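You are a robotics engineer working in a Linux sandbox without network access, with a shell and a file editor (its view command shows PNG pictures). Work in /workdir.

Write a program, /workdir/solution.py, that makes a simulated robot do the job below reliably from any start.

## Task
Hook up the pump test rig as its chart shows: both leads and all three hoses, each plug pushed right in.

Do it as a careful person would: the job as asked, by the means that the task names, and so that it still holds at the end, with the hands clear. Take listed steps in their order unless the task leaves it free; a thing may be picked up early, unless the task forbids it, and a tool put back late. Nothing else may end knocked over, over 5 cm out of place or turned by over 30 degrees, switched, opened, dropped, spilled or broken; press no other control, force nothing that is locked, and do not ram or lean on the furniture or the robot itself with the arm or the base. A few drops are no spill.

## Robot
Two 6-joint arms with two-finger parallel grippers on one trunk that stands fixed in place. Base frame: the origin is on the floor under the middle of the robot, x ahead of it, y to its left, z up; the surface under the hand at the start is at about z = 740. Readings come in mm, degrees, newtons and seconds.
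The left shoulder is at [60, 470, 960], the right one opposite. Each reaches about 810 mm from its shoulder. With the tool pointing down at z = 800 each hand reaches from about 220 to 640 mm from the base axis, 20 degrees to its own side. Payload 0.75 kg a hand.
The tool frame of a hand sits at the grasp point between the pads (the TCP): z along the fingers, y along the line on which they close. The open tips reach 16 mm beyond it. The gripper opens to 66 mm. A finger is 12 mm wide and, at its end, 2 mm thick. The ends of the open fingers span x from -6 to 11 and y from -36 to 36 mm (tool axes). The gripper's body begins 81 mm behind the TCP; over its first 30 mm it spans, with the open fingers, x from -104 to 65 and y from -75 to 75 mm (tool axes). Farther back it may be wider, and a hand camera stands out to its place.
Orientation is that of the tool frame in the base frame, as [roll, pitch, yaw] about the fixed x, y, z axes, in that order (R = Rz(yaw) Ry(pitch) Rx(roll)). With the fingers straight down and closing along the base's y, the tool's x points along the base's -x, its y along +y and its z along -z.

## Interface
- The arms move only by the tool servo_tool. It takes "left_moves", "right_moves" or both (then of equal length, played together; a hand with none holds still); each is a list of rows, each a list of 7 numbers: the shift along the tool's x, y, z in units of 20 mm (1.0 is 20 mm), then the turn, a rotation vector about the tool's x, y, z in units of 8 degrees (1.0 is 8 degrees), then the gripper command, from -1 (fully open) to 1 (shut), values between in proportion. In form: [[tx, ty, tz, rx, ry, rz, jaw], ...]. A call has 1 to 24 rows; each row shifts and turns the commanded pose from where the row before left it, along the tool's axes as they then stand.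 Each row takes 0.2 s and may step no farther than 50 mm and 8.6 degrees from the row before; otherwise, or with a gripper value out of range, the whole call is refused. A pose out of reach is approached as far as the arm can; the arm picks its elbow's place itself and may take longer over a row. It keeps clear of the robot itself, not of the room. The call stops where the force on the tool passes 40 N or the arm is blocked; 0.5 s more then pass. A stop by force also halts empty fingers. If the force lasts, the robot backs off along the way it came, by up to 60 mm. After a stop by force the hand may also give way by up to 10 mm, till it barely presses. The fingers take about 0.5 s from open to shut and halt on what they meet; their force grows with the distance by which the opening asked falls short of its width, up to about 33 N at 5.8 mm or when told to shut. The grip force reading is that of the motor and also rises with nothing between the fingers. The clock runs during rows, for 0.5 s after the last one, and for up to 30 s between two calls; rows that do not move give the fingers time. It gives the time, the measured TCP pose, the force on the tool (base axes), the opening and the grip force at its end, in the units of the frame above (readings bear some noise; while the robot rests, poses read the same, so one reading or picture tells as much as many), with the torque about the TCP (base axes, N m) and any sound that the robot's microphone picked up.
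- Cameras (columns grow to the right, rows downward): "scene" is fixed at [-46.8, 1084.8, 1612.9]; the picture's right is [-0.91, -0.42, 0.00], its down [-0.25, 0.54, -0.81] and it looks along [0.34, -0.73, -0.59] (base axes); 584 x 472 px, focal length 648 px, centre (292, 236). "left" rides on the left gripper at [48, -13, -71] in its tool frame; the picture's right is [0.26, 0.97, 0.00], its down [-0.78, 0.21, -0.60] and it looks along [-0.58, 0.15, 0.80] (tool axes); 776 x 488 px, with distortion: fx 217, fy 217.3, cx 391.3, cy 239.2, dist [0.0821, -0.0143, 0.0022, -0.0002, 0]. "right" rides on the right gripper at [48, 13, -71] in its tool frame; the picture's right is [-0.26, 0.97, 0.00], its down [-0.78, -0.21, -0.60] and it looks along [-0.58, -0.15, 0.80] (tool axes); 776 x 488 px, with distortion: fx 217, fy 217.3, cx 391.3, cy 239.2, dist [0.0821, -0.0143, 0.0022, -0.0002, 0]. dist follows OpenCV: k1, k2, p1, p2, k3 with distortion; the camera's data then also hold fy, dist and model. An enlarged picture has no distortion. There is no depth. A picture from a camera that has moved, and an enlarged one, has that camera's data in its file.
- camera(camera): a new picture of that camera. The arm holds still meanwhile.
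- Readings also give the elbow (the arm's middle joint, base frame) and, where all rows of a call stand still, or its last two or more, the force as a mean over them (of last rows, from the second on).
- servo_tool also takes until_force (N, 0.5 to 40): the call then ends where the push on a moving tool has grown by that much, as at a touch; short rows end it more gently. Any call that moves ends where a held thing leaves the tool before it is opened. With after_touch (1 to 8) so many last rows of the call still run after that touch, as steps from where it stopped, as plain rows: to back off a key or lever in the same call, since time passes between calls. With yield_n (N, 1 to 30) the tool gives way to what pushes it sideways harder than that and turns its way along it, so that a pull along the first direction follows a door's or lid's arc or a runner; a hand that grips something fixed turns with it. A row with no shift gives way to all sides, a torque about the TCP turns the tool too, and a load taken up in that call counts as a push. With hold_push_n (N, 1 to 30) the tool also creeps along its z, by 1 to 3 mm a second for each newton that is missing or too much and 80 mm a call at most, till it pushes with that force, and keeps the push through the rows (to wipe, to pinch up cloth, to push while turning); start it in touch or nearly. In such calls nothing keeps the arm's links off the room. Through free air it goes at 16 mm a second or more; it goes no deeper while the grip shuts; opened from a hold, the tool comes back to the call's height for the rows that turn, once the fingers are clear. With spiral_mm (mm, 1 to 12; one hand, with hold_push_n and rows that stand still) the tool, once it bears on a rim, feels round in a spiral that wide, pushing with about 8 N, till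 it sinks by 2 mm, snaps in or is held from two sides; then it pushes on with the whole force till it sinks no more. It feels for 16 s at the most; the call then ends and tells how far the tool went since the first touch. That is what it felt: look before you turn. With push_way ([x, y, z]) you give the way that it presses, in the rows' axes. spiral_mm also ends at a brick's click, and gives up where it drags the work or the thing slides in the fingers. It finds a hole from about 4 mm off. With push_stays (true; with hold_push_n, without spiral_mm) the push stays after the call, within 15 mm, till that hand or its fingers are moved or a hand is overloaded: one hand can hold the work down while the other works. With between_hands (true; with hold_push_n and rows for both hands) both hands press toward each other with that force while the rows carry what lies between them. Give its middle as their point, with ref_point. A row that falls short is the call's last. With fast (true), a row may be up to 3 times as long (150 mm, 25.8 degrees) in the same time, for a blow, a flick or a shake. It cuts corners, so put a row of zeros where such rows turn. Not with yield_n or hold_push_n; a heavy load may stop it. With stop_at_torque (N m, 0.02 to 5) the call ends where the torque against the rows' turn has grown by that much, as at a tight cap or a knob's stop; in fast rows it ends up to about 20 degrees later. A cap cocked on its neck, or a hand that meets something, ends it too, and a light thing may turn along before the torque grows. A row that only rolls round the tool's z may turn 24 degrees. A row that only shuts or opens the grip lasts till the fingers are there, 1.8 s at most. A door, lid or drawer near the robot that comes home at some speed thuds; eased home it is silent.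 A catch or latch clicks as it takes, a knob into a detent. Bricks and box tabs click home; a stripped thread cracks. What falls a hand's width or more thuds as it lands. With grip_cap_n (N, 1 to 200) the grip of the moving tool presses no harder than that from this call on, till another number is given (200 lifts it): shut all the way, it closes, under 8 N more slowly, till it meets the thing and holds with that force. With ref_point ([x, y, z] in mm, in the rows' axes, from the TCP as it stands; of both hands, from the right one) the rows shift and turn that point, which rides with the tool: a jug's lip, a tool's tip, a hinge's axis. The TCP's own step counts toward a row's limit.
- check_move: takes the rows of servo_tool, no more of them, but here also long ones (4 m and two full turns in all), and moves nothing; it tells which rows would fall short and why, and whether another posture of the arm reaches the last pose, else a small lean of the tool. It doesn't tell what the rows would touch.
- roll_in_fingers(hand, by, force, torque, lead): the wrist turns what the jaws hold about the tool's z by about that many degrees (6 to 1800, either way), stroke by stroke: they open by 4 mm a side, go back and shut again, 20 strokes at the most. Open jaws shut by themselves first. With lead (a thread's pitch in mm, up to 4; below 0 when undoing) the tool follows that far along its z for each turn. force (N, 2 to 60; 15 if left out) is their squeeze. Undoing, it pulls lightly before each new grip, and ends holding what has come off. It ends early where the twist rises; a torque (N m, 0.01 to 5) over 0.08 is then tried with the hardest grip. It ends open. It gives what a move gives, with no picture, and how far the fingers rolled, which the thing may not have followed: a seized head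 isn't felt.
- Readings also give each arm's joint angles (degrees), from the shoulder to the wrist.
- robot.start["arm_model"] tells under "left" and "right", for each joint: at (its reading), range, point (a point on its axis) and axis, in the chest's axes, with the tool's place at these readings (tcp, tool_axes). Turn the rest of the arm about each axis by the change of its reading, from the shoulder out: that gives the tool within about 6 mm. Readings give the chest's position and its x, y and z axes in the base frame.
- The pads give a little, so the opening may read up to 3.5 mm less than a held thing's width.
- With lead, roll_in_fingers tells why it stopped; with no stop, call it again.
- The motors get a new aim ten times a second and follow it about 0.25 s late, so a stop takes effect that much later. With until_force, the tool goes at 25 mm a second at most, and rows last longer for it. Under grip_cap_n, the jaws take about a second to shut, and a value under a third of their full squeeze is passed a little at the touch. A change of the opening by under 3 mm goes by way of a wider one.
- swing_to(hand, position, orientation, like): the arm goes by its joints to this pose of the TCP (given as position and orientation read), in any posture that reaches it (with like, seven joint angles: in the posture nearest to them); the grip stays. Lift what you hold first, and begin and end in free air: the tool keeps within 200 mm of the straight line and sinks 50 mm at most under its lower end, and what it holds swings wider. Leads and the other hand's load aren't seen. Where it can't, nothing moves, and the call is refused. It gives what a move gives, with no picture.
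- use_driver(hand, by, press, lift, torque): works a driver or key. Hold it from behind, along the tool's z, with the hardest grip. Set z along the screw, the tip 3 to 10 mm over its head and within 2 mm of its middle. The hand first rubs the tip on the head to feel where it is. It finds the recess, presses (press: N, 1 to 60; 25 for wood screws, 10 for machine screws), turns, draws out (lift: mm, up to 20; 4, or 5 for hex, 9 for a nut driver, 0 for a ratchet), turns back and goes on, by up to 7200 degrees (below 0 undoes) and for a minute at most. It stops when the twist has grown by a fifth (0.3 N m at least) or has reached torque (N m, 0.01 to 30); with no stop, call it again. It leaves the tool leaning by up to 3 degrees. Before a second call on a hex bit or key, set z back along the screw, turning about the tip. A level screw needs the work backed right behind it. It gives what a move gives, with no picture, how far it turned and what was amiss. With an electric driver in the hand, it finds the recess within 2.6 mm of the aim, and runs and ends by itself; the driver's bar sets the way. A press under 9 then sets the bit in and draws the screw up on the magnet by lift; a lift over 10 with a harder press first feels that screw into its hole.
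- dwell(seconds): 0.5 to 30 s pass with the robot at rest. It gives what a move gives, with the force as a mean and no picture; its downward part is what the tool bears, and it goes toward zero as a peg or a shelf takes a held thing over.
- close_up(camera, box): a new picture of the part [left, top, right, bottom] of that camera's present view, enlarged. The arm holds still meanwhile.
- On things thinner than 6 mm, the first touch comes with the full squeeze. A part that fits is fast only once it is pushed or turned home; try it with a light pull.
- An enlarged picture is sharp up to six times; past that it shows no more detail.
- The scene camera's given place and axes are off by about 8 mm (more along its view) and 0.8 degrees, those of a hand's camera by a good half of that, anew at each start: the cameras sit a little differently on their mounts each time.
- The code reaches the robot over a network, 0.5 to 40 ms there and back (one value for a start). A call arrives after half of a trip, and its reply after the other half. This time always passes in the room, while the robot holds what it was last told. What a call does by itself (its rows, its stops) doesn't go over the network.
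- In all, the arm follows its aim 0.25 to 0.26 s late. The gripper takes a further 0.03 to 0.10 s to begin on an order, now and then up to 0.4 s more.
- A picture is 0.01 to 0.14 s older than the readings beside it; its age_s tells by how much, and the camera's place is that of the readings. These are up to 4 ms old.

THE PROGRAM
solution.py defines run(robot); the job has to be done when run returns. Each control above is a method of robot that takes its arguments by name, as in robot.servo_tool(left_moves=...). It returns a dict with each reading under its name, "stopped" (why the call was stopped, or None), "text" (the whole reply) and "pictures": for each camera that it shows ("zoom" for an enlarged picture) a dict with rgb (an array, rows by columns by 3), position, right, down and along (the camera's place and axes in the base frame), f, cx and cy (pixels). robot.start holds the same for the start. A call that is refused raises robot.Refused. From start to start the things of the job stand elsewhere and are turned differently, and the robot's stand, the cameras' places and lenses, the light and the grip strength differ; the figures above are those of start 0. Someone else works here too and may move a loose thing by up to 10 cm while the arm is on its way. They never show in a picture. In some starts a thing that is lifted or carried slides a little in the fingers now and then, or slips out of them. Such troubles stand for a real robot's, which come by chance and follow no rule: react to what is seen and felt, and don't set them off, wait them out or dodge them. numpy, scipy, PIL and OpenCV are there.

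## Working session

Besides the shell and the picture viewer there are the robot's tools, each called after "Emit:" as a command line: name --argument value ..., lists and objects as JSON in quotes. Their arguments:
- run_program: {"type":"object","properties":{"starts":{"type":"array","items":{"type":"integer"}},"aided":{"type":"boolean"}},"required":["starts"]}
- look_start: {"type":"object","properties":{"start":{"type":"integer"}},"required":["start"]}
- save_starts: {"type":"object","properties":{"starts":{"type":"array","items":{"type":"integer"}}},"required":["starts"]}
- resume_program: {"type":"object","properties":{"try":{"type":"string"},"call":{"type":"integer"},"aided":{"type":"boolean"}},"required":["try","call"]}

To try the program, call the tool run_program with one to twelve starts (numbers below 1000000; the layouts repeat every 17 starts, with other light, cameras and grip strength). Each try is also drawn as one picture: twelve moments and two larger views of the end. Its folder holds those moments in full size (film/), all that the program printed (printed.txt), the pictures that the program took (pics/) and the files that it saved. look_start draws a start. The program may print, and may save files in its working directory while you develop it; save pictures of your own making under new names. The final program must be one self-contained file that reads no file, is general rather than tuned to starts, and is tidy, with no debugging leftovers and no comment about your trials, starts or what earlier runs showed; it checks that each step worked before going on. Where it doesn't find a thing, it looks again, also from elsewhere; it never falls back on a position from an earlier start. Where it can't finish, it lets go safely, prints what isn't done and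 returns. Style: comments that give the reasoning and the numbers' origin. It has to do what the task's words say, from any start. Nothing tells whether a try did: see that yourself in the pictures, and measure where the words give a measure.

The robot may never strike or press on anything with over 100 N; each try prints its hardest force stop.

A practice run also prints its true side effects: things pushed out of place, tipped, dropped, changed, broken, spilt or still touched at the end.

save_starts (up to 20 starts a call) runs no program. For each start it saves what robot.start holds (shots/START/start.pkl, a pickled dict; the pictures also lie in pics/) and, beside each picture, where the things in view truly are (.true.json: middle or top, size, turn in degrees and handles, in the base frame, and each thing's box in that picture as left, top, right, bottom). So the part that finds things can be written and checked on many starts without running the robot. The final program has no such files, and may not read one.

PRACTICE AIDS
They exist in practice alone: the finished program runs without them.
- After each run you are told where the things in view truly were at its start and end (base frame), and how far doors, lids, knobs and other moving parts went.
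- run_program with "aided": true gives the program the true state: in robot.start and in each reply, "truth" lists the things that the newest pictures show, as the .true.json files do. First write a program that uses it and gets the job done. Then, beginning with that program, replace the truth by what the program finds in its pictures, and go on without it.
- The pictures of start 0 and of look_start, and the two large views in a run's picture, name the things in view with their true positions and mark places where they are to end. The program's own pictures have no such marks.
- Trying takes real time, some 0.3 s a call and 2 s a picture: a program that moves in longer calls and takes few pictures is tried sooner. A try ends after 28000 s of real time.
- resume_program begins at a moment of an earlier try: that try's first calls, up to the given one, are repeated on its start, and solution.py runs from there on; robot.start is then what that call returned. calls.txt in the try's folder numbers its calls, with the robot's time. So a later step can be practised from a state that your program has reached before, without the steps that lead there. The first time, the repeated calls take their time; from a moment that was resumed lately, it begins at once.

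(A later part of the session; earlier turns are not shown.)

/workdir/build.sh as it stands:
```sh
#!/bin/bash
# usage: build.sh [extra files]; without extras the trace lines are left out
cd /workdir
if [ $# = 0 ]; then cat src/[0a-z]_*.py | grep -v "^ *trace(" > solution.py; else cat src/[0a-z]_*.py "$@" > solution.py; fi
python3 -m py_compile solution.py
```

Emit:
run_program --starts '[4015,3108,3089,3012,3098,3006,3078,3114,3060,3063]'

```text
start 4015: the program ran to its end; ended at 669 s after 419 calls; force stops 0; side effects: none; picture: runs/039_start4015/film.png
truly, at the start (base frame, mm): red lead middle [286.0, 348.0, 743.0]; red power plug middle [408.0, 326.0, 748.0], turned -117.0 degrees; red power plug middle [376.0, 264.0, 748.0], turned -117.0 degrees; black lead middle [271.0, 206.0, 743.0]; black power plug middle [395.0, 205.0, 748.0], turned -107.0 degrees; black power plug middle [374.0, 138.0, 748.0], turned -107.0 degrees; blue hose middle [299.0, 7.0, 744.0]; blue hose plug middle [423.0, 26.0, 748.0], turned -98.0 degrees; blue hose plug middle [413.0, -44.0, 748.0], turned -98.0 degrees; yellow hose middle [278.0, -232.0, 744.0]; yellow hose plug middle [348.0, -129.0, 748.0], turned -50.0 degrees; yellow hose plug middle [393.0, -183.0, 748.0], turned -50.0 degrees; green hose middle [269.0, -337.0, 744.0]; green hose plug middle [365.0, -256.0, 748.0], turned -66.0 degrees; green hose plug middle [394.0, -320.0, 748.0], turned -66.0 degrees; cell pack middle [270.0, -455.0, 748.0], turned 0.0 degrees
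truly, at the end (base frame, mm): red lead middle [347.0, 245.0, 766.0]; red power plug middle [460.0, 318.0, 792.0], turned -90.0 degrees; red power plug middle [460.0, 168.0, 791.0], turned -90.0 degrees; black lead middle [351.0, 166.0, 766.0]; black power plug middle [460.0, 258.0, 792.0], turned -90.0 degrees; black power plug middle [460.0, 79.0, 792.0], turned -89.0 degrees; blue hose middle [347.0, -44.0, 767.0]; blue hose plug middle [462.0, 23.0, 792.0], turned -90.0 degrees; blue hose plug middle [462.0, -112.0, 792.0], turned -90.0 degrees; yellow hose middle [357.0, -151.0, 773.0]; yellow hose plug middle [462.0, -33.0, 792.0], turned -90.0 degrees; yellow hose plug middle [462.0, -270.0, 792.0], turned -90.0 degrees; green hose middle [348.0, -260.0, 767.0]; green hose plug middle [462.0, -182.0, 792.0], turned -90.0 degrees; green hose plug middle [462.0, -334.0, 792.0], turned -90.0 degrees; cell pack middle [270.0, -455.0, 748.0], turned 0.0 degrees
All ten plugs are seen right in. missed 0 relay 0 door 3 press 0 stops 0 heard [] calls 419 []

start 3108: the program ran to its end; ended at 757 s after 464 calls; force stops 0; side effects: none; picture: runs/039_start3108/film.png
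truly, at the start (base frame, mm): red lead middle [357.0, 363.0, 743.0]; red power plug middle [481.0, 369.0, 748.0], turned -104.0 degrees; red power plug middle [464.0, 301.0, 748.0], turned -104.0 degrees; black lead middle [359.0, 166.0, 743.0]; black power plug middle [482.0, 184.0, 748.0], turned -98.0 degrees; black power plug middle [472.0, 115.0, 748.0], turned -98.0 degrees; blue hose middle [334.0, 66.0, 744.0]; blue hose plug middle [458.0, 49.0, 748.0], turned -114.0 degrees; blue hose plug middle [429.0, -15.0, 748.0], turned -114.0 degrees; yellow hose middle [290.0, -183.0, 744.0]; yellow hose plug middle [397.0, -109.0, 748.0], turned -66.0 degrees; yellow hose plug middle [412.0, -180.0, 748.0], turned -68.0 degrees; green hose middle [304.0, -299.0, 744.0]; green hose plug middle [421.0, -245.0, 748.0], turned -79.0 degrees; green hose plug middle [425.0, -315.0, 748.0], turned -80.0 degrees; cell pack middle [320.0, -405.0, 748.0], turned 0.0 degrees
truly, at the end (base frame, mm): red lead middle [398.0, 294.0, 765.0]; red power plug middle [510.0, 368.0, 792.0], turned -90.0 degrees; red power plug middle [509.0, 218.0, 791.0], turned -90.0 degrees; black lead middle [400.0, 217.0, 767.0]; black power plug middle [510.0, 308.0, 792.0], turned -89.0 degrees; black power plug middle [510.0, 129.0, 792.0], turned -89.0 degrees; blue hose middle [397.0, 7.0, 767.0]; blue hose plug middle [512.0, 73.0, 792.0], turned -90.0 degrees; blue hose plug middle [512.0, -62.0, 792.0], turned -90.0 degrees; yellow hose middle [408.0, -101.0, 770.0]; yellow hose plug middle [512.0, 17.0, 792.0], turned -90.0 degrees; yellow hose plug middle [512.0, -220.0, 792.0], turned -90.0 degrees; green hose middle [398.0, -210.0, 767.0]; green hose plug middle [512.0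, -132.0, 792.0], turned -90.0 degrees; green hose plug middle [512.0, -284.0, 791.0], turned -90.0 degrees; cell pack middle [320.0, -405.0, 748.0], turned 0.0 degrees
All ten plugs are seen right in. missed 0 relay 0 door 1 press 1 stops 0 heard [] calls 464 []

start 3089: the program ran to its end; ended at 719 s after 452 calls; force stops 0; side effects: none; picture: runs/039_start3089/film.png
truly, at the start (base frame, mm): red lead middle [275.0, 225.0, 744.0]; red power plug middle [395.0, 257.0, 748.0], turned -93.0 degrees; red power plug middle [393.0, 187.0, 748.0], turned -92.0 degrees; black lead middle [355.0, 258.0, 743.0]; black power plug middle [479.0, 263.0, 748.0], turned -104.0 degrees; black power plug middle [462.0, 195.0, 748.0], turned -104.0 degrees; blue hose middle [296.0, 39.0, 744.0]; blue hose plug middle [414.0, 82.0, 748.0], turned -86.0 degrees; blue hose plug middle [418.0, 12.0, 748.0], turned -86.0 degrees; yellow hose middle [351.0, -164.0, 745.0]; yellow hose plug middle [461.0, -105.0, 748.0], turned -78.0 degrees; yellow hose plug middle [476.0, -174.0, 748.0], turned -78.0 degrees; green hose middle [350.0, -242.0, 745.0]; green hose plug middle [470.0, -275.0, 748.0], turned -121.0 degrees; green hose plug middle [434.0, -335.0, 748.0], turned -121.0 degrees; cell pack middle [320.0, -405.0, 748.0], turned 0.0 degrees
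truly, at the end (base frame, mm): red lead middle [397.0, 294.0, 766.0]; red power plug middle [510.0, 368.0, 792.0], turned -90.0 degrees; red power plug middle [510.0, 218.0, 792.0], turned -90.0 degrees; black lead middle [401.0, 222.0, 766.0]; black power plug middle [510.0, 308.0, 792.0], turned -90.0 degrees; black power plug middle [510.0, 129.0, 792.0], turned -89.0 degrees; blue hose middle [397.0, 7.0, 767.0]; blue hose plug middle [512.0, 73.0, 792.0], turned -90.0 degrees; blue hose plug middle [512.0, -62.0, 792.0], turned -90.0 degrees; yellow hose middle [407.0, -101.0, 772.0]; yellow hose plug middle [512.0, 17.0, 792.0], turned -89.0 degrees; yellow hose plug middle [512.0, -220.0, 791.0], turned -90.0 degrees; green hose middle [398.0, -204.0, 767.0]; green hose plug middle [512.0, -132.0, 792.0], turned -90.0 degrees; green hose plug middle [512.0, -284.0, 792.0], turned -90.0 degrees; cell pack middle [320.0, -405.0, 748.0], turned 0.0 degrees
All ten plugs are seen right in. missed 0 relay 0 door 1 press 1 stops 0 heard [] calls 452 []

start 3012: the program ran to its end; ended at 687 s after 424 calls; force stops 0; side effects: none; picture: runs/039_start3012/film.png
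truly, at the start (base frame, mm): red lead middle [286.0, 348.0, 743.0]; red power plug middle [407.0, 327.0, 748.0], turned -117.0 degrees; red power plug middle [376.0, 264.0, 748.0], turned -117.0 degrees; black lead middle [271.0, 206.0, 743.0]; black power plug middle [395.0, 205.0, 748.0], turned -107.0 degrees; black power plug middle [374.0, 138.0, 748.0], turned -107.0 degrees; blue hose middle [299.0, 7.0, 744.0]; blue hose plug middle [423.0, 26.0, 748.0], turned -98.0 degrees; blue hose plug middle [413.0, -43.0, 748.0], turned -98.0 degrees; yellow hose middle [278.0, -232.0, 744.0]; yellow hose plug middle [348.0, -129.0, 748.0], turned -50.0 degrees; yellow hose plug middle [393.0, -182.0, 748.0], turned -50.0 degrees; green hose middle [270.0, -337.0, 744.0]; green hose plug middle [365.0, -256.0, 748.0], turned -66.0 degrees; green hose plug middle [394.0, -320.0, 748.0], turned -66.0 degrees; nozzle pack middle [410.0, -455.0, 749.0], turned 0.0 degrees
truly, at the end (base frame, mm): red lead middle [347.0, 244.0, 766.0]; red power plug middle [460.0, 318.0, 792.0], turned -90.0 degrees; red power plug middle [460.0, 168.0, 792.0], turned -90.0 degrees; black lead middle [351.0, 166.0, 766.0]; black power plug middle [460.0, 258.0, 792.0], turned -90.0 degrees; black power plug middle [459.0, 79.0, 792.0], turned -89.0 degrees; blue hose middle [347.0, -43.0, 766.0]; blue hose plug middle [462.0, 23.0, 792.0], turned -90.0 degrees; blue hose plug middle [462.0, -112.0, 792.0], turned -90.0 degrees; yellow hose middle [358.0, -150.0, 770.0]; yellow hose plug middle [462.0, -33.0, 792.0], turned -90.0 degrees; yellow hose plug middle [462.0, -270.0, 792.0], turned -90.0 degrees; green hose middle [348.0, -259.0, 767.0]; green hose plug middle [462.0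, -182.0, 792.0], turned -90.0 degrees; green hose plug middle [462.0, -334.0, 792.0], turned -90.0 degrees; cell pack middle [270.0, -455.0, 748.0], turned 0.0 degrees
All ten plugs are seen right in. missed 0 relay 0 door 3 press 0 stops 0 heard [] calls 424 []

start 3098: the program ran to its end; ended at 694 s after 423 calls; force stops 0; side effects: none; picture: runs/039_start3098/film.png
truly, at the start (base frame, mm): red lead middle [274.0, 368.0, 744.0]; red power plug middle [382.0, 441.0, 748.0], turned -67.0 degrees; red power plug middle [392.0, 371.0, 748.0], turned -72.0 degrees; black lead middle [317.0, 285.0, 743.0]; black power plug middle [439.0, 303.0, 748.0], turned -96.0 degrees; black power plug middle [430.0, 234.0, 748.0], turned -98.0 degrees; blue hose middle [327.0, 182.0, 744.0]; blue hose plug middle [446.0, 138.0, 748.0], turned -128.0 degrees; blue hose plug middle [402.0, 84.0, 748.0], turned -128.0 degrees; yellow hose middle [294.0, -46.0, 744.0]; yellow hose plug middle [399.0, 23.0, 748.0], turned -72.0 degrees; yellow hose plug middle [420.0, -44.0, 748.0], turned -72.0 degrees; green hose middle [299.0, -246.0, 744.0]; green hose plug middle [379.0, -150.0, 748.0], turned -56.0 degrees; green hose plug middle [418.0, -209.0, 748.0], turned -56.0 degrees; cell pack middle [320.0, -355.0, 748.0], turned 0.0 degrees
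truly, at the end (base frame, mm): red lead middle [398.0, 344.0, 767.0]; red power plug middle [510.0, 418.0, 792.0], turned -89.0 degrees; red power plug middle [510.0, 268.0, 792.0], turned -89.0 degrees; black lead middle [401.0, 267.0, 766.0]; black power plug middle [510.0, 358.0, 792.0], turned -89.0 degrees; black power plug middle [510.0, 179.0, 792.0], turned -90.0 degrees; blue hose middle [397.0, 53.0, 767.0]; blue hose plug middle [512.0, 123.0, 792.0], turned -90.0 degrees; blue hose plug middle [512.0, -12.0, 792.0], turned -90.0 degrees; yellow hose middle [408.0, -51.0, 771.0]; yellow hose plug middle [512.0, 67.0, 792.0], turned -90.0 degrees; yellow hose plug middle [512.0, -170.0, 792.0], turned -90.0 degrees; green hose middle [398.0, -159.0, 766.0]; green hose plug middle [512.0, -82.0, 792.0], turned -90.0 degrees; green hose plug middle [512.0, -234.0, 792.0], turned -90.0 degrees; brown spares box right front ear middle [280.0, -521.0, 741.0], turned to -0.0 degrees (shut 90.0, open 0.0)
truly, parts that move: brown spares box right front ear turns from 90 (shut) to 0 (open) degrees: -0 at the start, -0 to -0 on the way, -0 at the end
All ten plugs are seen right in. missed 0 relay 0 door 1 press 0 stops 0 heard [] calls 423 []

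start 3006: the program ran to its end; ended at 781 s after 487 calls; force stops 0; side effects: none; picture: runs/039_start3006/film.png
truly, at the start (base frame, mm): red lead middle [357.0, 363.0, 743.0]; red power plug middle [481.0, 369.0, 748.0], turned -104.0 degrees; red power plug middle [464.0, 301.0, 748.0], turned -104.0 degrees; black lead middle [359.0, 166.0, 743.0]; black power plug middle [482.0, 184.0, 748.0], turned -98.0 degrees; black power plug middle [472.0, 115.0, 748.0], turned -98.0 degrees; blue hose middle [334.0, 66.0, 744.0]; blue hose plug middle [458.0, 49.0, 748.0], turned -114.0 degrees; blue hose plug middle [429.0, -15.0, 748.0], turned -114.0 degrees; yellow hose middle [290.0, -183.0, 744.0]; yellow hose plug middle [397.0, -109.0, 748.0], turned -66.0 degrees; yellow hose plug middle [412.0, -180.0, 748.0], turned -68.0 degrees; green hose middle [304.0, -299.0, 744.0]; green hose plug middle [421.0, -245.0, 748.0], turned -79.0 degrees; green hose plug middle [425.0, -315.0, 748.0], turned -80.0 degrees
truly, at the end (base frame, mm): red lead middle [398.0, 297.0, 767.0]; red power plug middle [510.0, 368.0, 792.0], turned -90.0 degrees; red power plug middle [510.0, 218.0, 792.0], turned -90.0 degrees; black lead middle [400.0, 218.0, 767.0]; black power plug middle [510.0, 308.0, 792.0], turned -90.0 degrees; black power plug middle [510.0, 129.0, 792.0], turned -90.0 degrees; blue hose middle [397.0, 7.0, 767.0]; blue hose plug middle [512.0, 73.0, 792.0], turned -90.0 degrees; blue hose plug middle [512.0, -62.0, 792.0], turned -90.0 degrees; yellow hose middle [408.0, -100.0, 770.0]; yellow hose plug middle [512.0, 17.0, 792.0], turned -90.0 degrees; yellow hose plug middle [512.0, -220.0, 792.0], turned -90.0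 degrees; green hose middle [398.0, -210.0, 767.0]; green hose plug middle [512.0, -132.0, 792.0], turned -90.0 degrees; green hose plug middle [512.0, -284.0, 792.0], turned -90.0 degrees; cell pack middle [320.0, -405.0, 748.0], turned 0.0 degrees
All ten plugs are seen right in. missed 0 relay 0 door 2 press 0 stops 0 heard ['pop'] calls 487 []

start 3078: the program ran to its end; ended at 696 s after 448 calls; force stops 0; side effects: none; picture: runs/039_start3078/film.png
truly, at the start (base frame, mm): red lead middle [358.0, 455.0, 743.0]; red power plug middle [482.0, 451.0, 748.0], turned -108.0 degrees; red power plug middle [460.0, 384.0, 748.0], turned -108.0 degrees; black lead middle [353.0, 198.0, 743.0]; black power plug middle [434.0, 292.0, 748.0], turned -57.0 degrees; black power plug middle [472.0, 233.0, 748.0], turned -57.0 degrees; blue hose middle [397.0, 92.0, 744.0]; blue hose plug middle [508.0, 151.0, 748.0], turned -78.0 degrees; blue hose plug middle [522.0, 83.0, 748.0], turned -78.0 degrees; yellow hose middle [314.0, -34.0, 744.0]; yellow hose plug middle [439.0, -32.0, 748.0], turned -105.0 degrees; yellow hose plug middle [420.0, -100.0, 748.0], turned -105.0 degrees; green hose middle [333.0, -191.0, 744.0]; green hose plug middle [455.0, -163.0, 748.0], turned -93.0 degrees; green hose plug middle [451.0, -232.0, 748.0], turned -93.0 degrees; cell pack middle [370.0, -355.0, 748.0], turned 0.0 degrees
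truly, at the end (base frame, mm): red lead middle [447.0, 342.0, 766.0]; red power plug middle [560.0, 418.0, 792.0], turned -90.0 degrees; red power plug middle [560.0, 268.0, 792.0], turned -90.0 degrees; black lead middle [450.0, 269.0, 766.0]; black power plug middle [560.0, 358.0, 792.0], turned -89.0 degrees; black power plug middle [560.0, 179.0, 792.0], turned -89.0 degrees; blue hose middle [447.0, 56.0, 767.0]; blue hose plug middle [562.0, 123.0, 792.0], turned -90.0 degrees; blue hose plug middle [562.0, -12.0, 792.0], turned -91.0 degrees; yellow hose middle [458.0, -50.0, 771.0]; yellow hose plug middle [562.0, 67.0, 792.0], turned -91.0 degrees; yellow hose plug middle [562.0, -170.0, 792.0], turned -90.0 degrees; green hose middle [448.0, -158.0, 767.0]; green hose plug middle [562.0, -81.0, 792.0], turned -91.0 degrees; green hose plug middle [562.0, -234.0, 792.0], turned -90.0 degrees; brown spares box right front ear middle [330.0, -521.0, 741.0], turned to -0.0 degrees (shut 90.0, open 0.0)
truly, parts that move: brown spares box right front ear turns from 90 (shut) to 0 (open) degrees: -0 at the start, -0 to -0 on the way, -0 at the end
All ten plugs are seen right in. missed 0 relay 0 door 2 press 1 stops 0 heard [] calls 448 []

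start 3114: the program ran to its end; ended at 679 s after 424 calls; force stops 0; side effects: none; picture: runs/039_start3114/film.png
truly, at the start (base frame, mm): red lead middle [286.0, 348.0, 743.0]; red power plug middle [408.0, 326.0, 748.0], turned -117.0 degrees; red power plug middle [376.0, 264.0, 748.0], turned -117.0 degrees; black lead middle [271.0, 206.0, 743.0]; black power plug middle [395.0, 205.0, 748.0], turned -107.0 degrees; black power plug middle [374.0, 138.0, 748.0], turned -107.0 degrees; blue hose middle [299.0, 7.0, 744.0]; blue hose plug middle [423.0, 26.0, 748.0], turned -98.0 degrees; blue hose plug middle [413.0, -44.0, 748.0], turned -98.0 degrees; yellow hose middle [278.0, -232.0, 744.0]; yellow hose plug middle [348.0, -129.0, 748.0], turned -50.0 degrees; yellow hose plug middle [393.0, -183.0, 748.0], turned -50.0 degrees; green hose middle [269.0, -337.0, 744.0]; green hose plug middle [365.0, -256.0, 748.0], turned -66.0 degrees; green hose plug middle [394.0, -320.0, 748.0], turned -66.0 degrees; cell pack middle [270.0, -455.0, 748.0], turned 0.0 degrees
truly, at the end (base frame, mm): red lead middle [348.0, 244.0, 767.0]; red power plug middle [460.0, 318.0, 792.0], turned -90.0 degrees; red power plug middle [460.0, 168.0, 792.0], turned -90.0 degrees; black lead middle [351.0, 167.0, 766.0]; black power plug middle [460.0, 258.0, 792.0], turned -90.0 degrees; black power plug middle [460.0, 79.0, 792.0], turned -90.0 degrees; blue hose middle [347.0, -43.0, 767.0]; blue hose plug middle [462.0, 23.0, 792.0], turned -90.0 degrees; blue hose plug middle [462.0, -112.0, 792.0], turned -90.0 degrees; yellow hose middle [357.0, -151.0, 773.0]; yellow hose plug middle [462.0, -33.0, 792.0], turned -90.0 degrees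; yellow hose plug middle [462.0, -270.0, 792.0], turned -90.0 degrees; green hose middle [348.0, -261.0, 766.0]; green hose plug middle [462.0, -182.0, 792.0], turned -89.0 degrees; green hose plug middle [462.0, -334.0, 792.0], turned -90.0 degrees; cell pack middle [270.0, -455.0, 748.0], turned 0.0 degrees
All ten plugs are seen right in. missed 0 relay 0 door 3 press 0 stops 0 heard [] calls 424 []

start 3060: the program ran to its end; ended at 676 s after 426 calls; force stops 0; side effects: none; picture: runs/039_start3060/film.png
truly, at the start (base frame, mm): red lead middle [328.0, 513.0, 743.0]; red power plug middle [443.0, 467.0, 748.0], turned -128.0 degrees; red power plug middle [399.0, 412.0, 748.0], turned -128.0 degrees; black lead middle [360.0, 279.0, 743.0]; black power plug middle [473.0, 328.0, 748.0], turned -83.0 degrees; black power plug middle [482.0, 259.0, 748.0], turned -83.0 degrees; blue hose middle [290.0, 243.0, 745.0]; blue hose plug middle [410.0, 205.0, 749.0], turned -123.0 degrees; blue hose plug middle [371.0, 148.0, 748.0], turned -124.0 degrees; yellow hose middle [338.0, 31.0, 744.0]; yellow hose plug middle [462.0, 47.0, 748.0], turned -99.0 degrees; yellow hose plug middle [452.0, -22.0, 748.0], turned -99.0 degrees; green hose middle [342.0, -143.0, 744.0]; green hose plug middle [444.0, -71.0, 748.0], turned -71.0 degrees; green hose plug middle [467.0, -137.0, 748.0], turned -71.0 degrees; cell pack middle [320.0, -305.0, 748.0], turned 0.0 degrees
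truly, at the end (base frame, mm): red lead middle [397.0, 396.0, 769.0]; red power plug middle [510.0, 468.0, 792.0], turned -89.0 degrees; red power plug middle [510.0, 318.0, 792.0], turned -90.0 degrees; black lead middle [401.0, 317.0, 765.0]; black power plug middle [510.0, 408.0, 792.0], turned -89.0 degrees; black power plug middle [510.0, 229.0, 792.0], turned -90.0 degrees; blue hose middle [397.0, 104.0, 767.0]; blue hose plug middle [512.0, 173.0, 792.0], turned -90.0 degrees; blue hose plug middle [512.0, 38.0, 792.0], turned -90.0 degrees; yellow hose middle [408.0, -2.0, 770.0]; yellow hose plug middle [512.0, 117.0, 792.0], turned -90.0 degrees; yellow hose plug middle [512.0, -120.0, 792.0], turned -90.0 degrees; green hose middle [398.0, -110.0, 766.0]; green hose plug middle [512.0, -32.0, 792.0], turned -90.0 degrees; green hose plug middle [512.0, -184.0, 792.0], turned -90.0 degrees; brown spares box right front ear middle [280.0, -471.0, 741.0], turned to -0.0 degrees (shut 90.0, open 0.0)
truly, parts that move: brown spares box right front ear turns from 90 (shut) to 0 (open) degrees: -0 at the start, -0 to -0 on the way, -0 at the end; brown spares box inner wall turns from 90 (shut) to 0 (open) degrees: -0 at the start, -0 to -0 on the way, -0 at the end; brown spares box wall top turns from 90 (shut) to 0 (open) degrees: -0 at the start, -0 to -0 on the way, -0 at the end
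All ten plugs are seen right in. missed 0 relay 0 door 2 press 0 stops 0 heard [] calls 426 []

start 3063: the program ran to its end; ended at 664 s after 420 calls; force stops 0; side effects: none; picture: runs/039_start3063/film.png
truly, at the start (base frame, mm): red lead middle [286.0, 348.0, 743.0]; red power plug middle [408.0, 326.0, 748.0], turned -117.0 degrees; red power plug middle [376.0, 264.0, 748.0], turned -117.0 degrees; black lead middle [271.0, 206.0, 743.0]; black power plug middle [395.0, 205.0, 748.0], turned -107.0 degrees; black power plug middle [374.0, 138.0, 748.0], turned -107.0 degrees; blue hose middle [299.0, 7.0, 744.0]; blue hose plug middle [423.0, 26.0, 748.0], turned -98.0 degrees; blue hose plug middle [413.0, -44.0, 748.0], turned -98.0 degrees; yellow hose middle [278.0, -232.0, 744.0]; yellow hose plug middle [348.0, -129.0, 748.0], turned -50.0 degrees; yellow hose plug middle [393.0, -183.0, 748.0], turned -50.0 degrees; green hose middle [269.0, -337.0, 744.0]; green hose plug middle [365.0, -256.0, 748.0], turned -66.0 degrees; green hose plug middle [394.0, -320.0, 748.0], turned -66.0 degrees
truly, at the end (base frame, mm): red lead middle [348.0, 244.0, 767.0]; red power plug middle [460.0, 318.0, 792.0], turned -90.0 degrees; red power plug middle [460.0, 168.0, 792.0], turned -90.0 degrees; black lead middle [351.0, 166.0, 766.0]; black power plug middle [460.0, 258.0, 792.0], turned -89.0 degrees; black power plug middle [460.0, 79.0, 792.0], turned -89.0 degrees; blue hose middle [347.0, -43.0, 767.0]; blue hose plug middle [462.0, 23.0, 792.0], turned -90.0 degrees; blue hose plug middle [462.0, -112.0, 792.0], turned -90.0 degrees; yellow hose middle [357.0, -151.0, 773.0]; yellow hose plug middle [462.0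, -33.0, 792.0], turned -90.0 degrees; yellow hose plug middle [462.0, -270.0, 792.0], turned -90.0 degrees; green hose middle [348.0, -260.0, 767.0]; green hose plug middle [462.0, -182.0, 792.0], turned -90.0 degrees; green hose plug middle [462.0, -334.0, 792.0], turned -90.0 degrees; cell pack middle [270.0, -455.0, 748.0], turned 0.0 degrees
All ten plugs are seen right in. missed 0 relay 0 door 3 press 0 stops 0 heard [] calls 420 []
```

```bash
cd /workdir && grep -v "^    [a] " runs/039_start3006/log.txt | grep -B16 -A12 "HEARD" | cut -c1-170; echo ...; grep "^==\|inspect\|Setback" runs/039_start3006/log.txt | sed 's/.*\]inspect/inspect/' | tr '\n' ';' | cut -c1-1500; echo; for s in 3108 3089 3078; do echo $s $(grep "== PRESS\|inspect" runs/039_start$s/log.txt | sed 's/.*\]inspect//' | awk '/PRESS/||$3>0.7||$3=="None"' | tr '\n' ';'); done
```

```text
[30 t=228 c=112] refit 0.96 [-0.7  0.2  0.6 -0.  -3.  -0.2] 749.2
 off [ 0.4 -0.9  1.3] [-3.1  2.5  4.1]
 grip 15.0
[31 t=241 c=120] held 0.97 [-1.4 -0.2  1.   0.   2.5 -0.3] 15.0
[32 t=241 c=121] socket 0.86 [0.7 1.1 0.4]
    p 0 [ 1.8 -0.6  0.3] [-5.7  4.   2.4] 
    p 1 [ 2.9 -0.5  0. ] [-6.9  4.3  4.3] 
    p 2 [ 3.6 -0.4  0.2] [-8.   3.5  2.8] 
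    p 4 [ 4.4 -0.5  0.4] [-10.8   5.5   1.7] 
    p 6 [ 5.6 -0.6  0.1] [-13.    4.8   2.6] 
    p 7 [ 7.7 -0.6  0.4] [-11.6   4.2   0.8] 
    p 7 [ 9.6 -0.7  0.3] [-14.    4.9   1.8] snap
    p 7 [ 9.9 -0.8  0.2] [-18.8   7.6   4.4] 
[33 t=269 c=144]black [(0.88, array([-26.,  55., -44.]), -7)]
== black TIMER OUT 7.2 left 10 35 10 
[34 t=277 c=147] refit 0.97 [-0.9 -0.2  1.1 -0.  -0.4 -0.4] 750.8
HEARD 149 pop
 off [ 2.8 -1.6  1.5] [-1.2  1.5  2. ]
 grip 14.8
[35 t=291 c=155] held 0.97 [-0.4  0.1  0.8 -0.  -6.4 -0.1] 15.2
[36 t=294 c=157] held 1.0 [-0.8 -0.1  0.1 -0.   1.7  0.3] 15.2
[37 t=294 c=158] socket 0.75 [1.1 0.8 0.7]
    p 0 [ 1.3 -0.9 -0. ] [-5.6  1.7  1.1] 
    p 1 [ 2.2 -0.7 -0.1] [-8.1  1.8  3.8] 
    p 3 [ 4.1 -0.7  0.1] [-9.7  2.   4. ] 
    p 3 [ 4.7 -1.   0.1] [-12.1   1.8   6. ] 
    p 5 [ 6.3 -0.8  0.3] [-11.8   1.3   2.2] 
    p 6 [ 8.1 -0.8  0.3] [-11.3   1.   -0.3] snap
    p 6 [ 9.1 -1.1  0.2] [-13.4   2.6   1.7] 
...
== red TIMER IN -1.8 left -20 40 10 ;== red SUPPLY OUT 3.4 left 20 40 0 ;== black PUMP POWER 12.0 left 0 30 0 ;== black TIMER OUT 7.2 left 10 35 10 ;== blue PUMP IN 12.0 left 0 30 0 ;== blue TANK FEED 7.8 right 10 30 0 ;== yellow GAUGE IN 6.3 right -10 40 0 ;== yellow PUMP OUT 4.9 right -10 35 20 ;== green GAUGE OUT 0.6 right -10 35 0 ;== green TANK RETURN 8.8 right -10 35 0 ;inspect TIMER IN -0.28;inspect TIMER OUT -0.38;inspect SUPPLY OUT None;inspect SUPPLY OUT None;inspect PUMP POWER 0.1;inspect PUMP IN 0.03;inspect PUMP OUT -0.03;inspect TANK FEED -0.39;inspect TANK RETURN -0.53;inspect GAUGE IN 0.37;inspect GAUGE OUT 0.15;== red SUPPLY OUT 1.7 left 20 40 0 ;inspect TIMER IN -0.21;inspect TIMER OUT -0.19;inspect SUPPLY OUT -0.28;inspect PUMP POWER 0.18;inspect PUMP IN 0.03;inspect PUMP OUT -0.11;inspect TANK FEED -0.36;inspect TANK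 RETURN -0.62;inspect GAUGE IN 0.35;inspect GAUGE OUT 0.15;

3108 SUPPLY OUT 1.38;== PRESS red SUPPLY OUT 12.0 left 30 0; SUPPLY OUT 0.97;
3089 GAUGE IN 0.83;== PRESS yellow GAUGE IN 10.5 right 40 0;
3078 PUMP OUT 0.82;== PRESS yellow PUMP OUT 11.5 left 30 0;
```

```bash
cd /workdir && ./build.sh; awk 'length>100' solution.py | wc -l; grep -c "trace\|open(" solution.py; md5sum solution.py; rm -rf tmp/src_040; cp -r src tmp/src_040; diff runs/031_start4016/solution.py solution.py; python3 -c "
print([(s,s%17) for s in range(5000,5017)])"
```

```text
0
0
6b050a414190139052cb9bb4d793b869  solution.py
271,273c271,276
<     image = -view.grey
<     start, = best_matches(view, image, [shift(z=d) @ given for d in range(-12, 13, 3)], marks, 80)
<     return fit_pose(view, image, given, [6, 6, 6, 0.5, 0.5, 0.5], marks, [20, 12, 8, 5, 3], start)
---
>     # The camera's given place is off by some 3 mm across its view and 6 mm along it. The search
>     # spans over four times that; 100 px are 16 mm at the fingertips.
>     image, guesses = -view.grey, [shift(z=d) @ given for d in range(-27, 28, 3)]
>     fits = [fit_pose(view, image, given, [12, 12, 12, 0.5, 0.5, 0.5], marks, [20, 12, 8, 5, 3], at)
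>             for at in best_matches(view, image, guesses, marks, 100, keep=3)]
>     return max(fits, key=lambda fit: fit[1])
765c768
<         """Places the camera on the hand by where it sees the open fingertips; says if it could."""
---
>         """Places the camera on the hand by where it sees the open fingertips; says if surely."""
770c773
<         return support > 0.6
---
>         return support > 0.8  # with less, one finger may fit and the other be missed
1371,1373c1374,1376
<         """Plugs in both ends of a cable; after two failures it leaves the rest for later."""
<         allowed = cable.failures + 2
<         for _ in range(6):
---
>         """Plugs in both ends of a cable; after three failures it leaves the rest for later."""
>         allowed = cable.failures + 3
>         for _ in range(8):
[(5000, 2), (5001, 3), (5002, 4), (5003, 5), (5004, 6), (5005, 7), (5006, 8), (5007, 9), (5008, 10), (5009, 11), (5010, 12), (5011, 13), (5012, 14), (5013, 15), (5014, 16), (5015, 0), (5016, 1)]
```

Emit:
run_program --starts '[5000,5001,5002,5003,5004,5005,5006,5007,5008]'

```text
start 5000: the program ran to its end; ended at 688 s after 430 calls; force stops 0; side effects: none; picture: runs/040_start5000/film.png
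truly, at the start (base frame, mm): red lead middle [330.0, 461.0, 743.0]; red power plug middle [451.0, 435.0, 748.0], turned -118.0 degrees; red power plug middle [418.0, 374.0, 748.0], turned -118.0 degrees; black lead middle [289.0, 297.0, 743.0]; black power plug middle [413.0, 302.0, 748.0], turned -104.0 degrees; black power plug middle [395.0, 234.0, 748.0], turned -104.0 degrees; blue hose middle [339.0, 193.0, 744.0]; blue hose plug middle [468.0, 210.0, 748.0], turned -110.0 degrees; blue hose plug middle [445.0, 144.0, 748.0], turned -110.0 degrees; yellow hose middle [295.0, -34.0, 744.0]; yellow hose plug middle [409.0, 18.0, 748.0], turned -82.0 degrees; yellow hose plug middle [419.0, -51.0, 748.0], turned -82.0 degrees; green hose middle [260.0, -170.0, 744.0]; green hose plug middle [345.0, -78.0, 748.0], turned -59.0 degrees; green hose plug middle [381.0, -137.0, 748.0], turned -59.0 degrees; cell pack middle [320.0, -305.0, 748.0], turned 0.0 degrees
truly, at the end (base frame, mm): red lead middle [398.0, 395.0, 767.0]; red power plug middle [510.0, 468.0, 792.0], turned -90.0 degrees; red power plug middle [510.0, 318.0, 792.0], turned -89.0 degrees; black lead middle [400.0, 318.0, 766.0]; black power plug middle [510.0, 408.0, 792.0], turned -90.0 degrees; black power plug middle [510.0, 229.0, 792.0], turned -89.0 degrees; blue hose middle [400.0, 87.0, 768.0]; blue hose plug middle [512.0, 173.0, 792.0], turned -90.0 degrees; blue hose plug middle [512.0, 38.0, 792.0], turned -90.0 degrees; yellow hose middle [409.0, -2.0, 767.0]; yellow hose plug middle [512.0, 117.0, 792.0], turned -90.0 degrees; yellow hose plug middle [512.0, -120.0, 792.0], turned -90.0 degrees; green hose middle [398.0, -107.0, 768.0]; green hose plug middle [512.0,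 -32.0, 792.0], turned -90.0 degrees; green hose plug middle [512.0, -184.0, 793.0], turned -90.0 degrees; brown spares box right front ear middle [280.0, -471.0, 741.0], turned to -0.0 degrees (shut 90.0, open 0.0)
truly, parts that move: brown spares box right front ear turns from 90 (shut) to 0 (open) degrees: -0 at the start, -0 to -0 on the way, -0 at the end
All ten plugs are seen right in.

start 5001: the program ran to its end; ended at 668 s after 419 calls; force stops 0; side effects: none; picture: runs/040_start5001/film.png
truly, at the start (base frame, mm): red lead middle [286.0, 348.0, 743.0]; red power plug middle [407.0, 327.0, 748.0], turned -117.0 degrees; red power plug middle [376.0, 264.0, 748.0], turned -117.0 degrees; black lead middle [271.0, 206.0, 743.0]; black power plug middle [395.0, 205.0, 748.0], turned -107.0 degrees; black power plug middle [374.0, 138.0, 748.0], turned -107.0 degrees; blue hose middle [299.0, 7.0, 744.0]; blue hose plug middle [423.0, 26.0, 748.0], turned -98.0 degrees; blue hose plug middle [413.0, -43.0, 748.0], turned -98.0 degrees; yellow hose middle [278.0, -232.0, 744.0]; yellow hose plug middle [348.0, -129.0, 748.0], turned -50.0 degrees; yellow hose plug middle [393.0, -182.0, 748.0], turned -50.0 degrees; green hose middle [270.0, -337.0, 744.0]; green hose plug middle [365.0, -256.0, 748.0], turned -66.0 degrees; green hose plug middle [394.0, -320.0, 748.0], turned -66.0 degrees; cell pack middle [270.0, -455.0, 748.0], turned 0.0 degrees
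truly, at the end (base frame, mm): red lead middle [347.0, 244.0, 767.0]; red power plug middle [460.0, 318.0, 792.0], turned -90.0 degrees; red power plug middle [460.0, 168.0, 792.0], turned -90.0 degrees; black lead middle [351.0, 166.0, 766.0]; black power plug middle [460.0, 258.0, 792.0], turned -90.0 degrees; black power plug middle [460.0, 79.0, 792.0], turned -89.0 degrees; blue hose middle [347.0, -43.0, 766.0]; blue hose plug middle [462.0, 23.0, 792.0], turned -90.0 degrees; blue hose plug middle [462.0, -112.0, 792.0], turned -90.0 degrees; yellow hose middle [358.0, -150.0, 770.0]; yellow hose plug middle [462.0, -33.0, 792.0], turned -90.0 degrees; yellow hose plug middle [462.0, -270.0, 792.0], turned -90.0 degrees; green hose middle [348.0, -258.0, 768.0]; green hose plug middle [462.0, -182.0, 792.0], turned -91.0 degrees; green hose plug middle [462.0, -334.0, 792.0], turned -90.0 degrees; cell pack middle [270.0, -455.0, 748.0], turned 0.0 degrees
All ten plugs are seen right in.

start 5002: the program ran to its end; ended at 682 s after 425 calls; force stops 0; side effects: none; picture: runs/040_start5002/film.png
truly, at the start (base frame, mm): red lead middle [274.0, 368.0, 744.0]; red power plug middle [381.0, 441.0, 748.0], turned -67.0 degrees; red power plug middle [391.0, 371.0, 748.0], turned -72.0 degrees; black lead middle [317.0, 285.0, 743.0]; black power plug middle [438.0, 304.0, 748.0], turned -96.0 degrees; black power plug middle [430.0, 234.0, 748.0], turned -98.0 degrees; blue hose middle [327.0, 182.0, 744.0]; blue hose plug middle [446.0, 138.0, 748.0], turned -128.0 degrees; blue hose plug middle [402.0, 84.0, 748.0], turned -128.0 degrees; yellow hose middle [294.0, -46.0, 744.0]; yellow hose plug middle [399.0, 23.0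, 748.0], turned -72.0 degrees; yellow hose plug middle [420.0, -43.0, 748.0], turned -72.0 degrees; green hose middle [299.0, -246.0, 744.0]; green hose plug middle [379.0, -150.0, 748.0], turned -56.0 degrees; green hose plug middle [418.0, -208.0, 748.0], turned -56.0 degrees; cell pack middle [320.0, -355.0, 748.0], turned 0.0 degrees
truly, at the end (base frame, mm): red lead middle [397.0, 346.0, 767.0]; red power plug middle [510.0, 418.0, 792.0], turned -90.0 degrees; red power plug middle [510.0, 268.0, 792.0], turned -90.0 degrees; black lead middle [401.0, 267.0, 766.0]; black power plug middle [510.0, 358.0, 792.0], turned -90.0 degrees; black power plug middle [510.0, 179.0, 792.0], turned -89.0 degrees; blue hose middle [397.0, 53.0, 768.0]; blue hose plug middle [512.0, 123.0, 792.0], turned -90.0 degrees; blue hose plug middle [512.0, -12.0, 792.0], turned -89.0 degrees; yellow hose middle [408.0, -52.0, 771.0]; yellow hose plug middle [512.0, 67.0, 792.0], turned -90.0 degrees; yellow hose plug middle [512.0, -170.0, 792.0], turned -90.0 degrees; green hose middle [398.0, -159.0, 766.0]; green hose plug middle [512.0, -82.0, 792.0], turned -90.0 degrees; green hose plug middle [512.0, -234.0, 792.0], turned -90.0 degrees; brown spares box right front ear middle [280.0, -521.0, 741.0], turned to -0.0 degrees (shut 90.0, open 0.0)
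truly, parts that move: brown spares box right front ear turns from 90 (shut) to 0 (open) degrees: -0 at the start, -0 to -0 on the way, -0 at the end
All ten plugs are seen right in.

start 5003: the program ran to its end; ended at 756 s after 478 calls; force stops 0; side effects: none; picture: runs/040_start5003/film.png
truly, at the start (base frame, mm): red lead middle [358.0, 350.0, 743.0]; red power plug middle [442.0, 442.0, 748.0], turned -59.0 degrees; red power plug middle [477.0, 382.0, 748.0], turned -57.0 degrees; black lead middle [306.0, 247.0, 743.0]; black power plug middle [421.0, 285.0, 748.0], turned -86.0 degrees; black power plug middle [427.0, 232.0, 748.0], turned -84.0 degrees; blue hose middle [291.0, 143.0, 744.0]; blue hose plug middle [419.0, 131.0, 748.0], turned -101.0 degrees; blue hose plug middle [388.0, 72.0, 748.0], turned -112.0 degrees; yellow hose middle [334.0, 0.0, 744.0]; yellow hose plug middle [453.0, -44.0, 748.0], turned -125.0 degrees; yellow hose plug middle [409.0, -98.0, 748.0], turned -125.0 degrees; green hose middle [354.0, -215.0, 744.0]; green hose plug middle [479.0, -211.0, 748.0], turned -104.0 degrees; green hose plug middle [462.0, -279.0, 748.0], turned -104.0 degrees
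truly, at the end (base frame, mm): red lead middle [397.0, 345.0, 767.0]; red power plug middle [510.0, 418.0, 792.0], turned -90.0 degrees; red power plug middle [510.0, 268.0, 792.0], turned -90.0 degrees; black lead middle [401.0, 267.0, 766.0]; black power plug middle [510.0, 358.0, 792.0], turned -90.0 degrees; black power plug middle [510.0, 179.0, 792.0], turned -90.0 degrees; blue hose middle [397.0, 55.0, 768.0]; blue hose plug middle [512.0, 123.0, 792.0], turned -90.0 degrees; blue hose plug middle [512.0, -12.0, 792.0], turned -91.0 degrees; yellow hose middle [409.0, -50.0, 766.0]; yellow hose plug middle [512.0, 67.0, 792.0], turned -89.0 degrees; yellow hose plug middle [512.0, -170.0, 791.0], turned -91.0 degrees; green hose middle [398.0, -160.0, 766.0]; green hose plug middle [512.0, -82.0, 792.0], turned -90.0 degrees; green hose plug middle [512.0, -234.0, 792.0], turned -89.0 degrees; brown spares box right front ear middle [280.0, -521.0, 741.0], turned to -0.0 degrees (shut 90.0, open 0.0)
truly, parts that move: brown spares box right front ear turns from 90 (shut) to 0 (open) degrees: -0 at the start, -0 to -0 on the way, -0 at the end
All ten plugs are seen right in.

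start 5004: the program ran to its end; ended at 658 s after 420 calls; force stops 0; side effects: none; picture: runs/040_start5004/film.png
truly, at the start (base frame, mm): red lead middle [275.0, 326.0, 743.0]; red power plug middle [395.0, 357.0, 748.0], turned -92.0 degrees; red power plug middle [393.0, 287.0, 748.0], turned -92.0 degrees; black lead middle [328.0, 128.0, 743.0]; black power plug middle [430.0, 198.0, 748.0], turned -72.0 degrees; black power plug middle [452.0, 131.0, 748.0], turned -72.0 degrees; blue hose middle [304.0, 66.0, 746.0]; blue hose plug middle [426.0, 87.0, 749.0], turned -100.0 degrees; blue hose plug middle [420.0, 16.0, 748.0], turned -94.0 degrees; yellow hose middle [268.0, -137.0, 744.0]; yellow hose plug middle [383.0, -87.0, 748.0], turned -83.0 degrees; yellow hose plug middle [392.0, -156.0, 748.0], turned -83.0 degrees; green hose middle [287.0, -277.0, 744.0]; green hose plug middle [401.0, -225.0, 748.0], turned -82.0 degrees; green hose plug middle [411.0, -295.0, 748.0], turned -82.0 degrees
truly, at the end (base frame, mm): red lead middle [398.0, 295.0, 766.0]; red power plug middle [510.0, 368.0, 792.0], turned -90.0 degrees; red power plug middle [510.0, 218.0, 792.0], turned -89.0 degrees; black lead middle [400.0, 218.0, 766.0]; black power plug middle [509.0, 308.0, 791.0], turned -89.0 degrees; black power plug middle [510.0, 129.0, 792.0], turned -90.0 degrees; blue hose middle [397.0, 7.0, 767.0]; blue hose plug middle [512.0, 73.0, 792.0], turned -90.0 degrees; blue hose plug middle [512.0, -62.0, 792.0], turned -90.0 degrees; yellow hose middle [408.0, -100.0, 770.0]; yellow hose plug middle [512.0, 17.0, 792.0], turned -90.0 degrees; yellow hose plug middle [512.0, -220.0, 792.0], turned -90.0 degrees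; green hose middle [398.0, -209.0, 767.0]; green hose plug middle [512.0, -132.0, 792.0], turned -90.0 degrees; green hose plug middle [512.0, -284.0, 792.0], turned -90.0 degrees; cell pack middle [320.0, -405.0, 748.0], turned 0.0 degrees
All ten plugs are seen right in.

start 5005: the program ran to its end; ended at 771 s after 477 calls; force stops 0; side effects: none; picture: runs/040_start5005/film.png
truly, at the start (base frame, mm): red lead middle [390.0, 431.0, 743.0]; red power plug middle [513.0, 422.0, 748.0], turned -110.0 degrees; red power plug middle [489.0, 357.0, 748.0], turned -110.0 degrees; black lead middle [369.0, 283.0, 743.0]; black power plug middle [486.0, 243.0, 748.0], turned -125.0 degrees; black power plug middle [445.0, 186.0, 748.0], turned -125.0 degrees; blue hose middle [371.0, 46.0, 744.0]; blue hose plug middle [483.0, 103.0, 748.0], turned -79.0 degrees; blue hose plug middle [496.0, 35.0, 748.0], turned -78.0 degrees; yellow hose middle [284.0, -10.0, 746.0]; yellow hose plug middle [403.0, 33.0, 749.0], turned -88.0 degrees; yellow hose plug middle [406.0, -43.0, 748.0], turned -87.0 degrees; green hose middle [286.0, -176.0, 744.0]; green hose plug middle [406.0, -140.0, 748.0], turned -89.0 degrees; green hose plug middle [407.0, -210.0, 748.0], turned -89.0 degrees; cell pack middle [370.0, -355.0, 748.0], turned 0.0 degrees
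truly, at the end (base frame, mm): red lead middle [448.0, 345.0, 766.0]; red power plug middle [560.0, 418.0, 792.0], turned -89.0 degrees; red power plug middle [560.0, 268.0, 792.0], turned -90.0 degrees; black lead middle [450.0, 267.0, 767.0]; black power plug middle [560.0, 358.0, 792.0], turned -90.0 degrees; black power plug middle [560.0, 179.0, 792.0], turned -90.0 degrees; blue hose middle [447.0, 57.0, 765.0]; blue hose plug middle [562.0, 123.0, 792.0], turned -90.0 degrees; blue hose plug middle [562.0, -12.0, 792.0], turned -90.0 degrees; yellow hose middle [458.0, -52.0, 770.0]; yellow hose plug middle [562.0, 67.0, 792.0], turned -89.0 degrees; yellow hose plug middle [562.0, -170.0, 792.0], turned -91.0 degrees; green hose middle [448.0, -156.0, 767.0]; green hose plug middle [562.0, -82.0, 792.0], turned -90.0 degrees; green hose plug middle [562.0, -234.0, 792.0], turned -90.0 degrees; brown spares box right front ear middle [330.0, -521.0, 741.0], turned to -0.0 degrees (shut 90.0, open 0.0)
truly, parts that move: brown spares box right front ear turns from 90 (shut) to 0 (open) degrees: -0 at the start, -0 to -0 on the way, -0 at the end; brown spares box inner wall turns from 90 (shut) to 0 (open) degrees: -0 at the start, -0 to -0 on the way, -0 at the end
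Setback with the blue cable: the fingers don't get down beside the plug
All ten plugs are seen right in.

start 5006: the program ran to its end; ended at 634 s after 419 calls; force stops 0; side effects: none; picture: runs/040_start5006/film.png
truly, at the start (base frame, mm): red lead middle [269.0, 249.0, 743.0]; red power plug middle [389.0, 278.0, 748.0], turned -93.0 degrees; red power plug middle [386.0, 208.0, 748.0], turned -93.0 degrees; black lead middle [317.0, 102.0, 743.0]; black power plug middle [429.0, 154.0, 748.0], turned -82.0 degrees; black power plug middle [439.0, 85.0, 748.0], turned -82.0 degrees; blue hose middle [355.0, -3.0, 744.0]; blue hose plug middle [473.0, 38.0, 748.0], turned -87.0 degrees; blue hose plug middle [477.0, -32.0, 748.0], turned -87.0 degrees; yellow hose middle [317.0, -195.0, 744.0]; yellow hose plug middle [409.0, -109.0, 748.0], turned -63.0 degrees; yellow hose plug middle [441.0, -172.0, 748.0], turned -63.0 degrees; green hose middle [349.0, -362.0, 744.0]; green hose plug middle [447.0, -283.0, 748.0], turned -67.0 degrees; green hose plug middle [474.0, -348.0, 748.0], turned -67.0 degrees
truly, at the end (base frame, mm): red lead middle [398.0, 244.0, 766.0]; red power plug middle [509.0, 318.0, 791.0], turned -90.0 degrees; red power plug middle [510.0, 168.0, 792.0], turned -90.0 degrees; black lead middle [400.0, 167.0, 767.0]; black power plug middle [509.0, 258.0, 793.0], turned -89.0 degrees; black power plug middle [510.0, 79.0, 792.0], turned -90.0 degrees; blue hose middle [397.0, -43.0, 766.0]; blue hose plug middle [512.0, 23.0, 792.0], turned -90.0 degrees; blue hose plug middle [512.0, -112.0, 792.0], turned -90.0 degrees; yellow hose middle [408.0, -150.0, 770.0]; yellow hose plug middle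 [512.0, -33.0, 792.0], turned -90.0 degrees; yellow hose plug middle [512.0, -270.0, 792.0], turned -90.0 degrees; green hose middle [398.0, -259.0, 768.0]; green hose plug middle [512.0, -182.0, 792.0], turned -90.0 degrees; green hose plug middle [512.0, -334.0, 792.0], turned -90.0 degrees; cell pack middle [320.0, -455.0, 748.0], turned 0.0 degrees
All ten plugs are seen right in.

start 5007: the program ran to its end; ended at 746 s after 465 calls; force stops 0; side effects: none; picture: runs/040_start5007/film.png
truly, at the start (base frame, mm): red lead middle [350.0, 291.0, 743.0]; red power plug middle [468.0, 328.0, 748.0], turned -89.0 degrees; red power plug middle [470.0, 258.0, 748.0], turned -89.0 degrees; black lead middle [281.0, 217.0, 743.0]; black power plug middle [403.0, 231.0, 748.0], turned -100.0 degrees; black power plug middle [392.0, 162.0, 748.0], turned -100.0 degrees; blue hose middle [305.0, 111.0, 744.0]; blue hose plug middle [430.0, 101.0, 748.0], turned -111.0 degrees; blue hose plug middle [405.0, 36.0, 748.0], turned -111.0 degrees; yellow hose middle [260.0, -132.0, 744.0]; yellow hose plug middle [367.0, -67.0, 748.0], turned -75.0 degrees; yellow hose plug middle [385.0, -134.0, 748.0], turned -75.0 degrees; green hose middle [311.0, -305.0, 744.0]; green hose plug middle [396.0, -212.0, 748.0], turned -59.0 degrees; green hose plug middle [432.0, -272.0, 748.0], turned -59.0 degrees
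truly, at the end (base frame, mm): red lead middle [398.0, 296.0, 766.0]; red power plug middle [510.0, 368.0, 792.0], turned -90.0 degrees; red power plug middle [509.0, 218.0, 791.0], turned -89.0 degrees; black lead middle [401.0, 212.0, 764.0]; black power plug middle [509.0, 307.0, 791.0], turned -88.0 degrees; black power plug middle [510.0, 129.0, 792.0], turned -90.0 degrees; blue hose middle [397.0, 4.0, 768.0]; blue hose plug middle [512.0, 73.0, 792.0], turned -90.0 degrees; blue hose plug middle [512.0, -62.0, 792.0], turned -91.0 degrees; yellow hose middle [409.0, -101.0, 767.0]; yellow hose plug middle [512.0, 17.0, 792.0], turned -90.0 degrees; yellow hose plug middle [512.0, -220.0, 792.0], turned -90.0 degrees; green hose middle [398.0, -209.0, 766.0]; green hose plug middle [512.0, -132.0, 792.0], turned -90.0 degrees; green hose plug middle [512.0, -284.0, 792.0], turned -90.0 degrees; cell pack middle [320.0, -405.0, 748.0], turned 0.0 degrees
All ten plugs are seen right in.

start 5008: the program ran to its end; ended at 742 s after 456 calls; force stops 0; side effects: none; picture: runs/040_start5008/film.png
truly, at the start (base frame, mm): red lead middle [337.0, 357.0, 743.0]; red power plug middle [460.0, 339.0, 748.0], turned -115.0 degrees; red power plug middle [430.0, 275.0, 748.0], turned -115.0 degrees; black lead middle [324.0, 102.0, 743.0]; black power plug middle [431.0, 164.0, 748.0], turned -76.0 degrees; black power plug middle [448.0, 97.0, 748.0], turned -76.0 degrees; blue hose middle [349.0, -16.0, 744.0]; blue hose plug middle [471.0, 11.0, 748.0], turned -94.0 degrees; blue hose plug middle [466.0, -59.0, 748.0], turned -94.0 degrees; yellow hose middle [305.0, -205.0, 744.0]; yellow hose plug middle [383.0, -107.0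, 748.0], turned -55.0 degrees; yellow hose plug middle [424.0, -165.0, 748.0], turned -55.0 degrees; green hose middle [272.0, -204.0, 748.0]; green hose plug middle [390.0, -248.0, 749.0], turned -129.0 degrees; green hose plug middle [346.0, -306.0, 749.0], turned -125.0 degrees; cell pack middle [320.0, -455.0, 748.0], turned 0.0 degrees
truly, at the end (base frame, mm): red lead middle [397.0, 244.0, 767.0]; red power plug middle [510.0, 318.0, 792.0], turned -90.0 degrees; red power plug middle [509.0, 168.0, 792.0], turned -90.0 degrees; black lead middle [401.0, 168.0, 766.0]; black power plug middle [510.0, 258.0, 792.0], turned -90.0 degrees; black power plug middle [510.0, 79.0, 792.0], turned -90.0 degrees; blue hose middle [397.0, -42.0, 766.0]; blue hose plug middle [512.0, 23.0, 792.0], turned -90.0 degrees; blue hose plug middle [512.0, -112.0, 792.0], turned -90.0 degrees; yellow hose middle [408.0, -150.0, 769.0]; yellow hose plug middle [512.0, -33.0, 792.0], turned -90.0 degrees; yellow hose plug middle [512.0, -270.0, 792.0], turned -91.0 degrees; green hose middle [398.0, -259.0, 767.0]; green hose plug middle [512.0, -182.0, 792.0], turned -90.0 degrees; green hose plug middle [512.0, -334.0, 792.0], turned -90.0 degrees; cell pack middle [320.0, -455.0, 748.0], turned 0.0 degrees
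truly, parts that move: brown spares box inner wall turns from 90 (shut) to 0 (open) degrees: -0 at the start, -0 to -0 on the way, -0 at the end
All ten plugs are seen right in.
```

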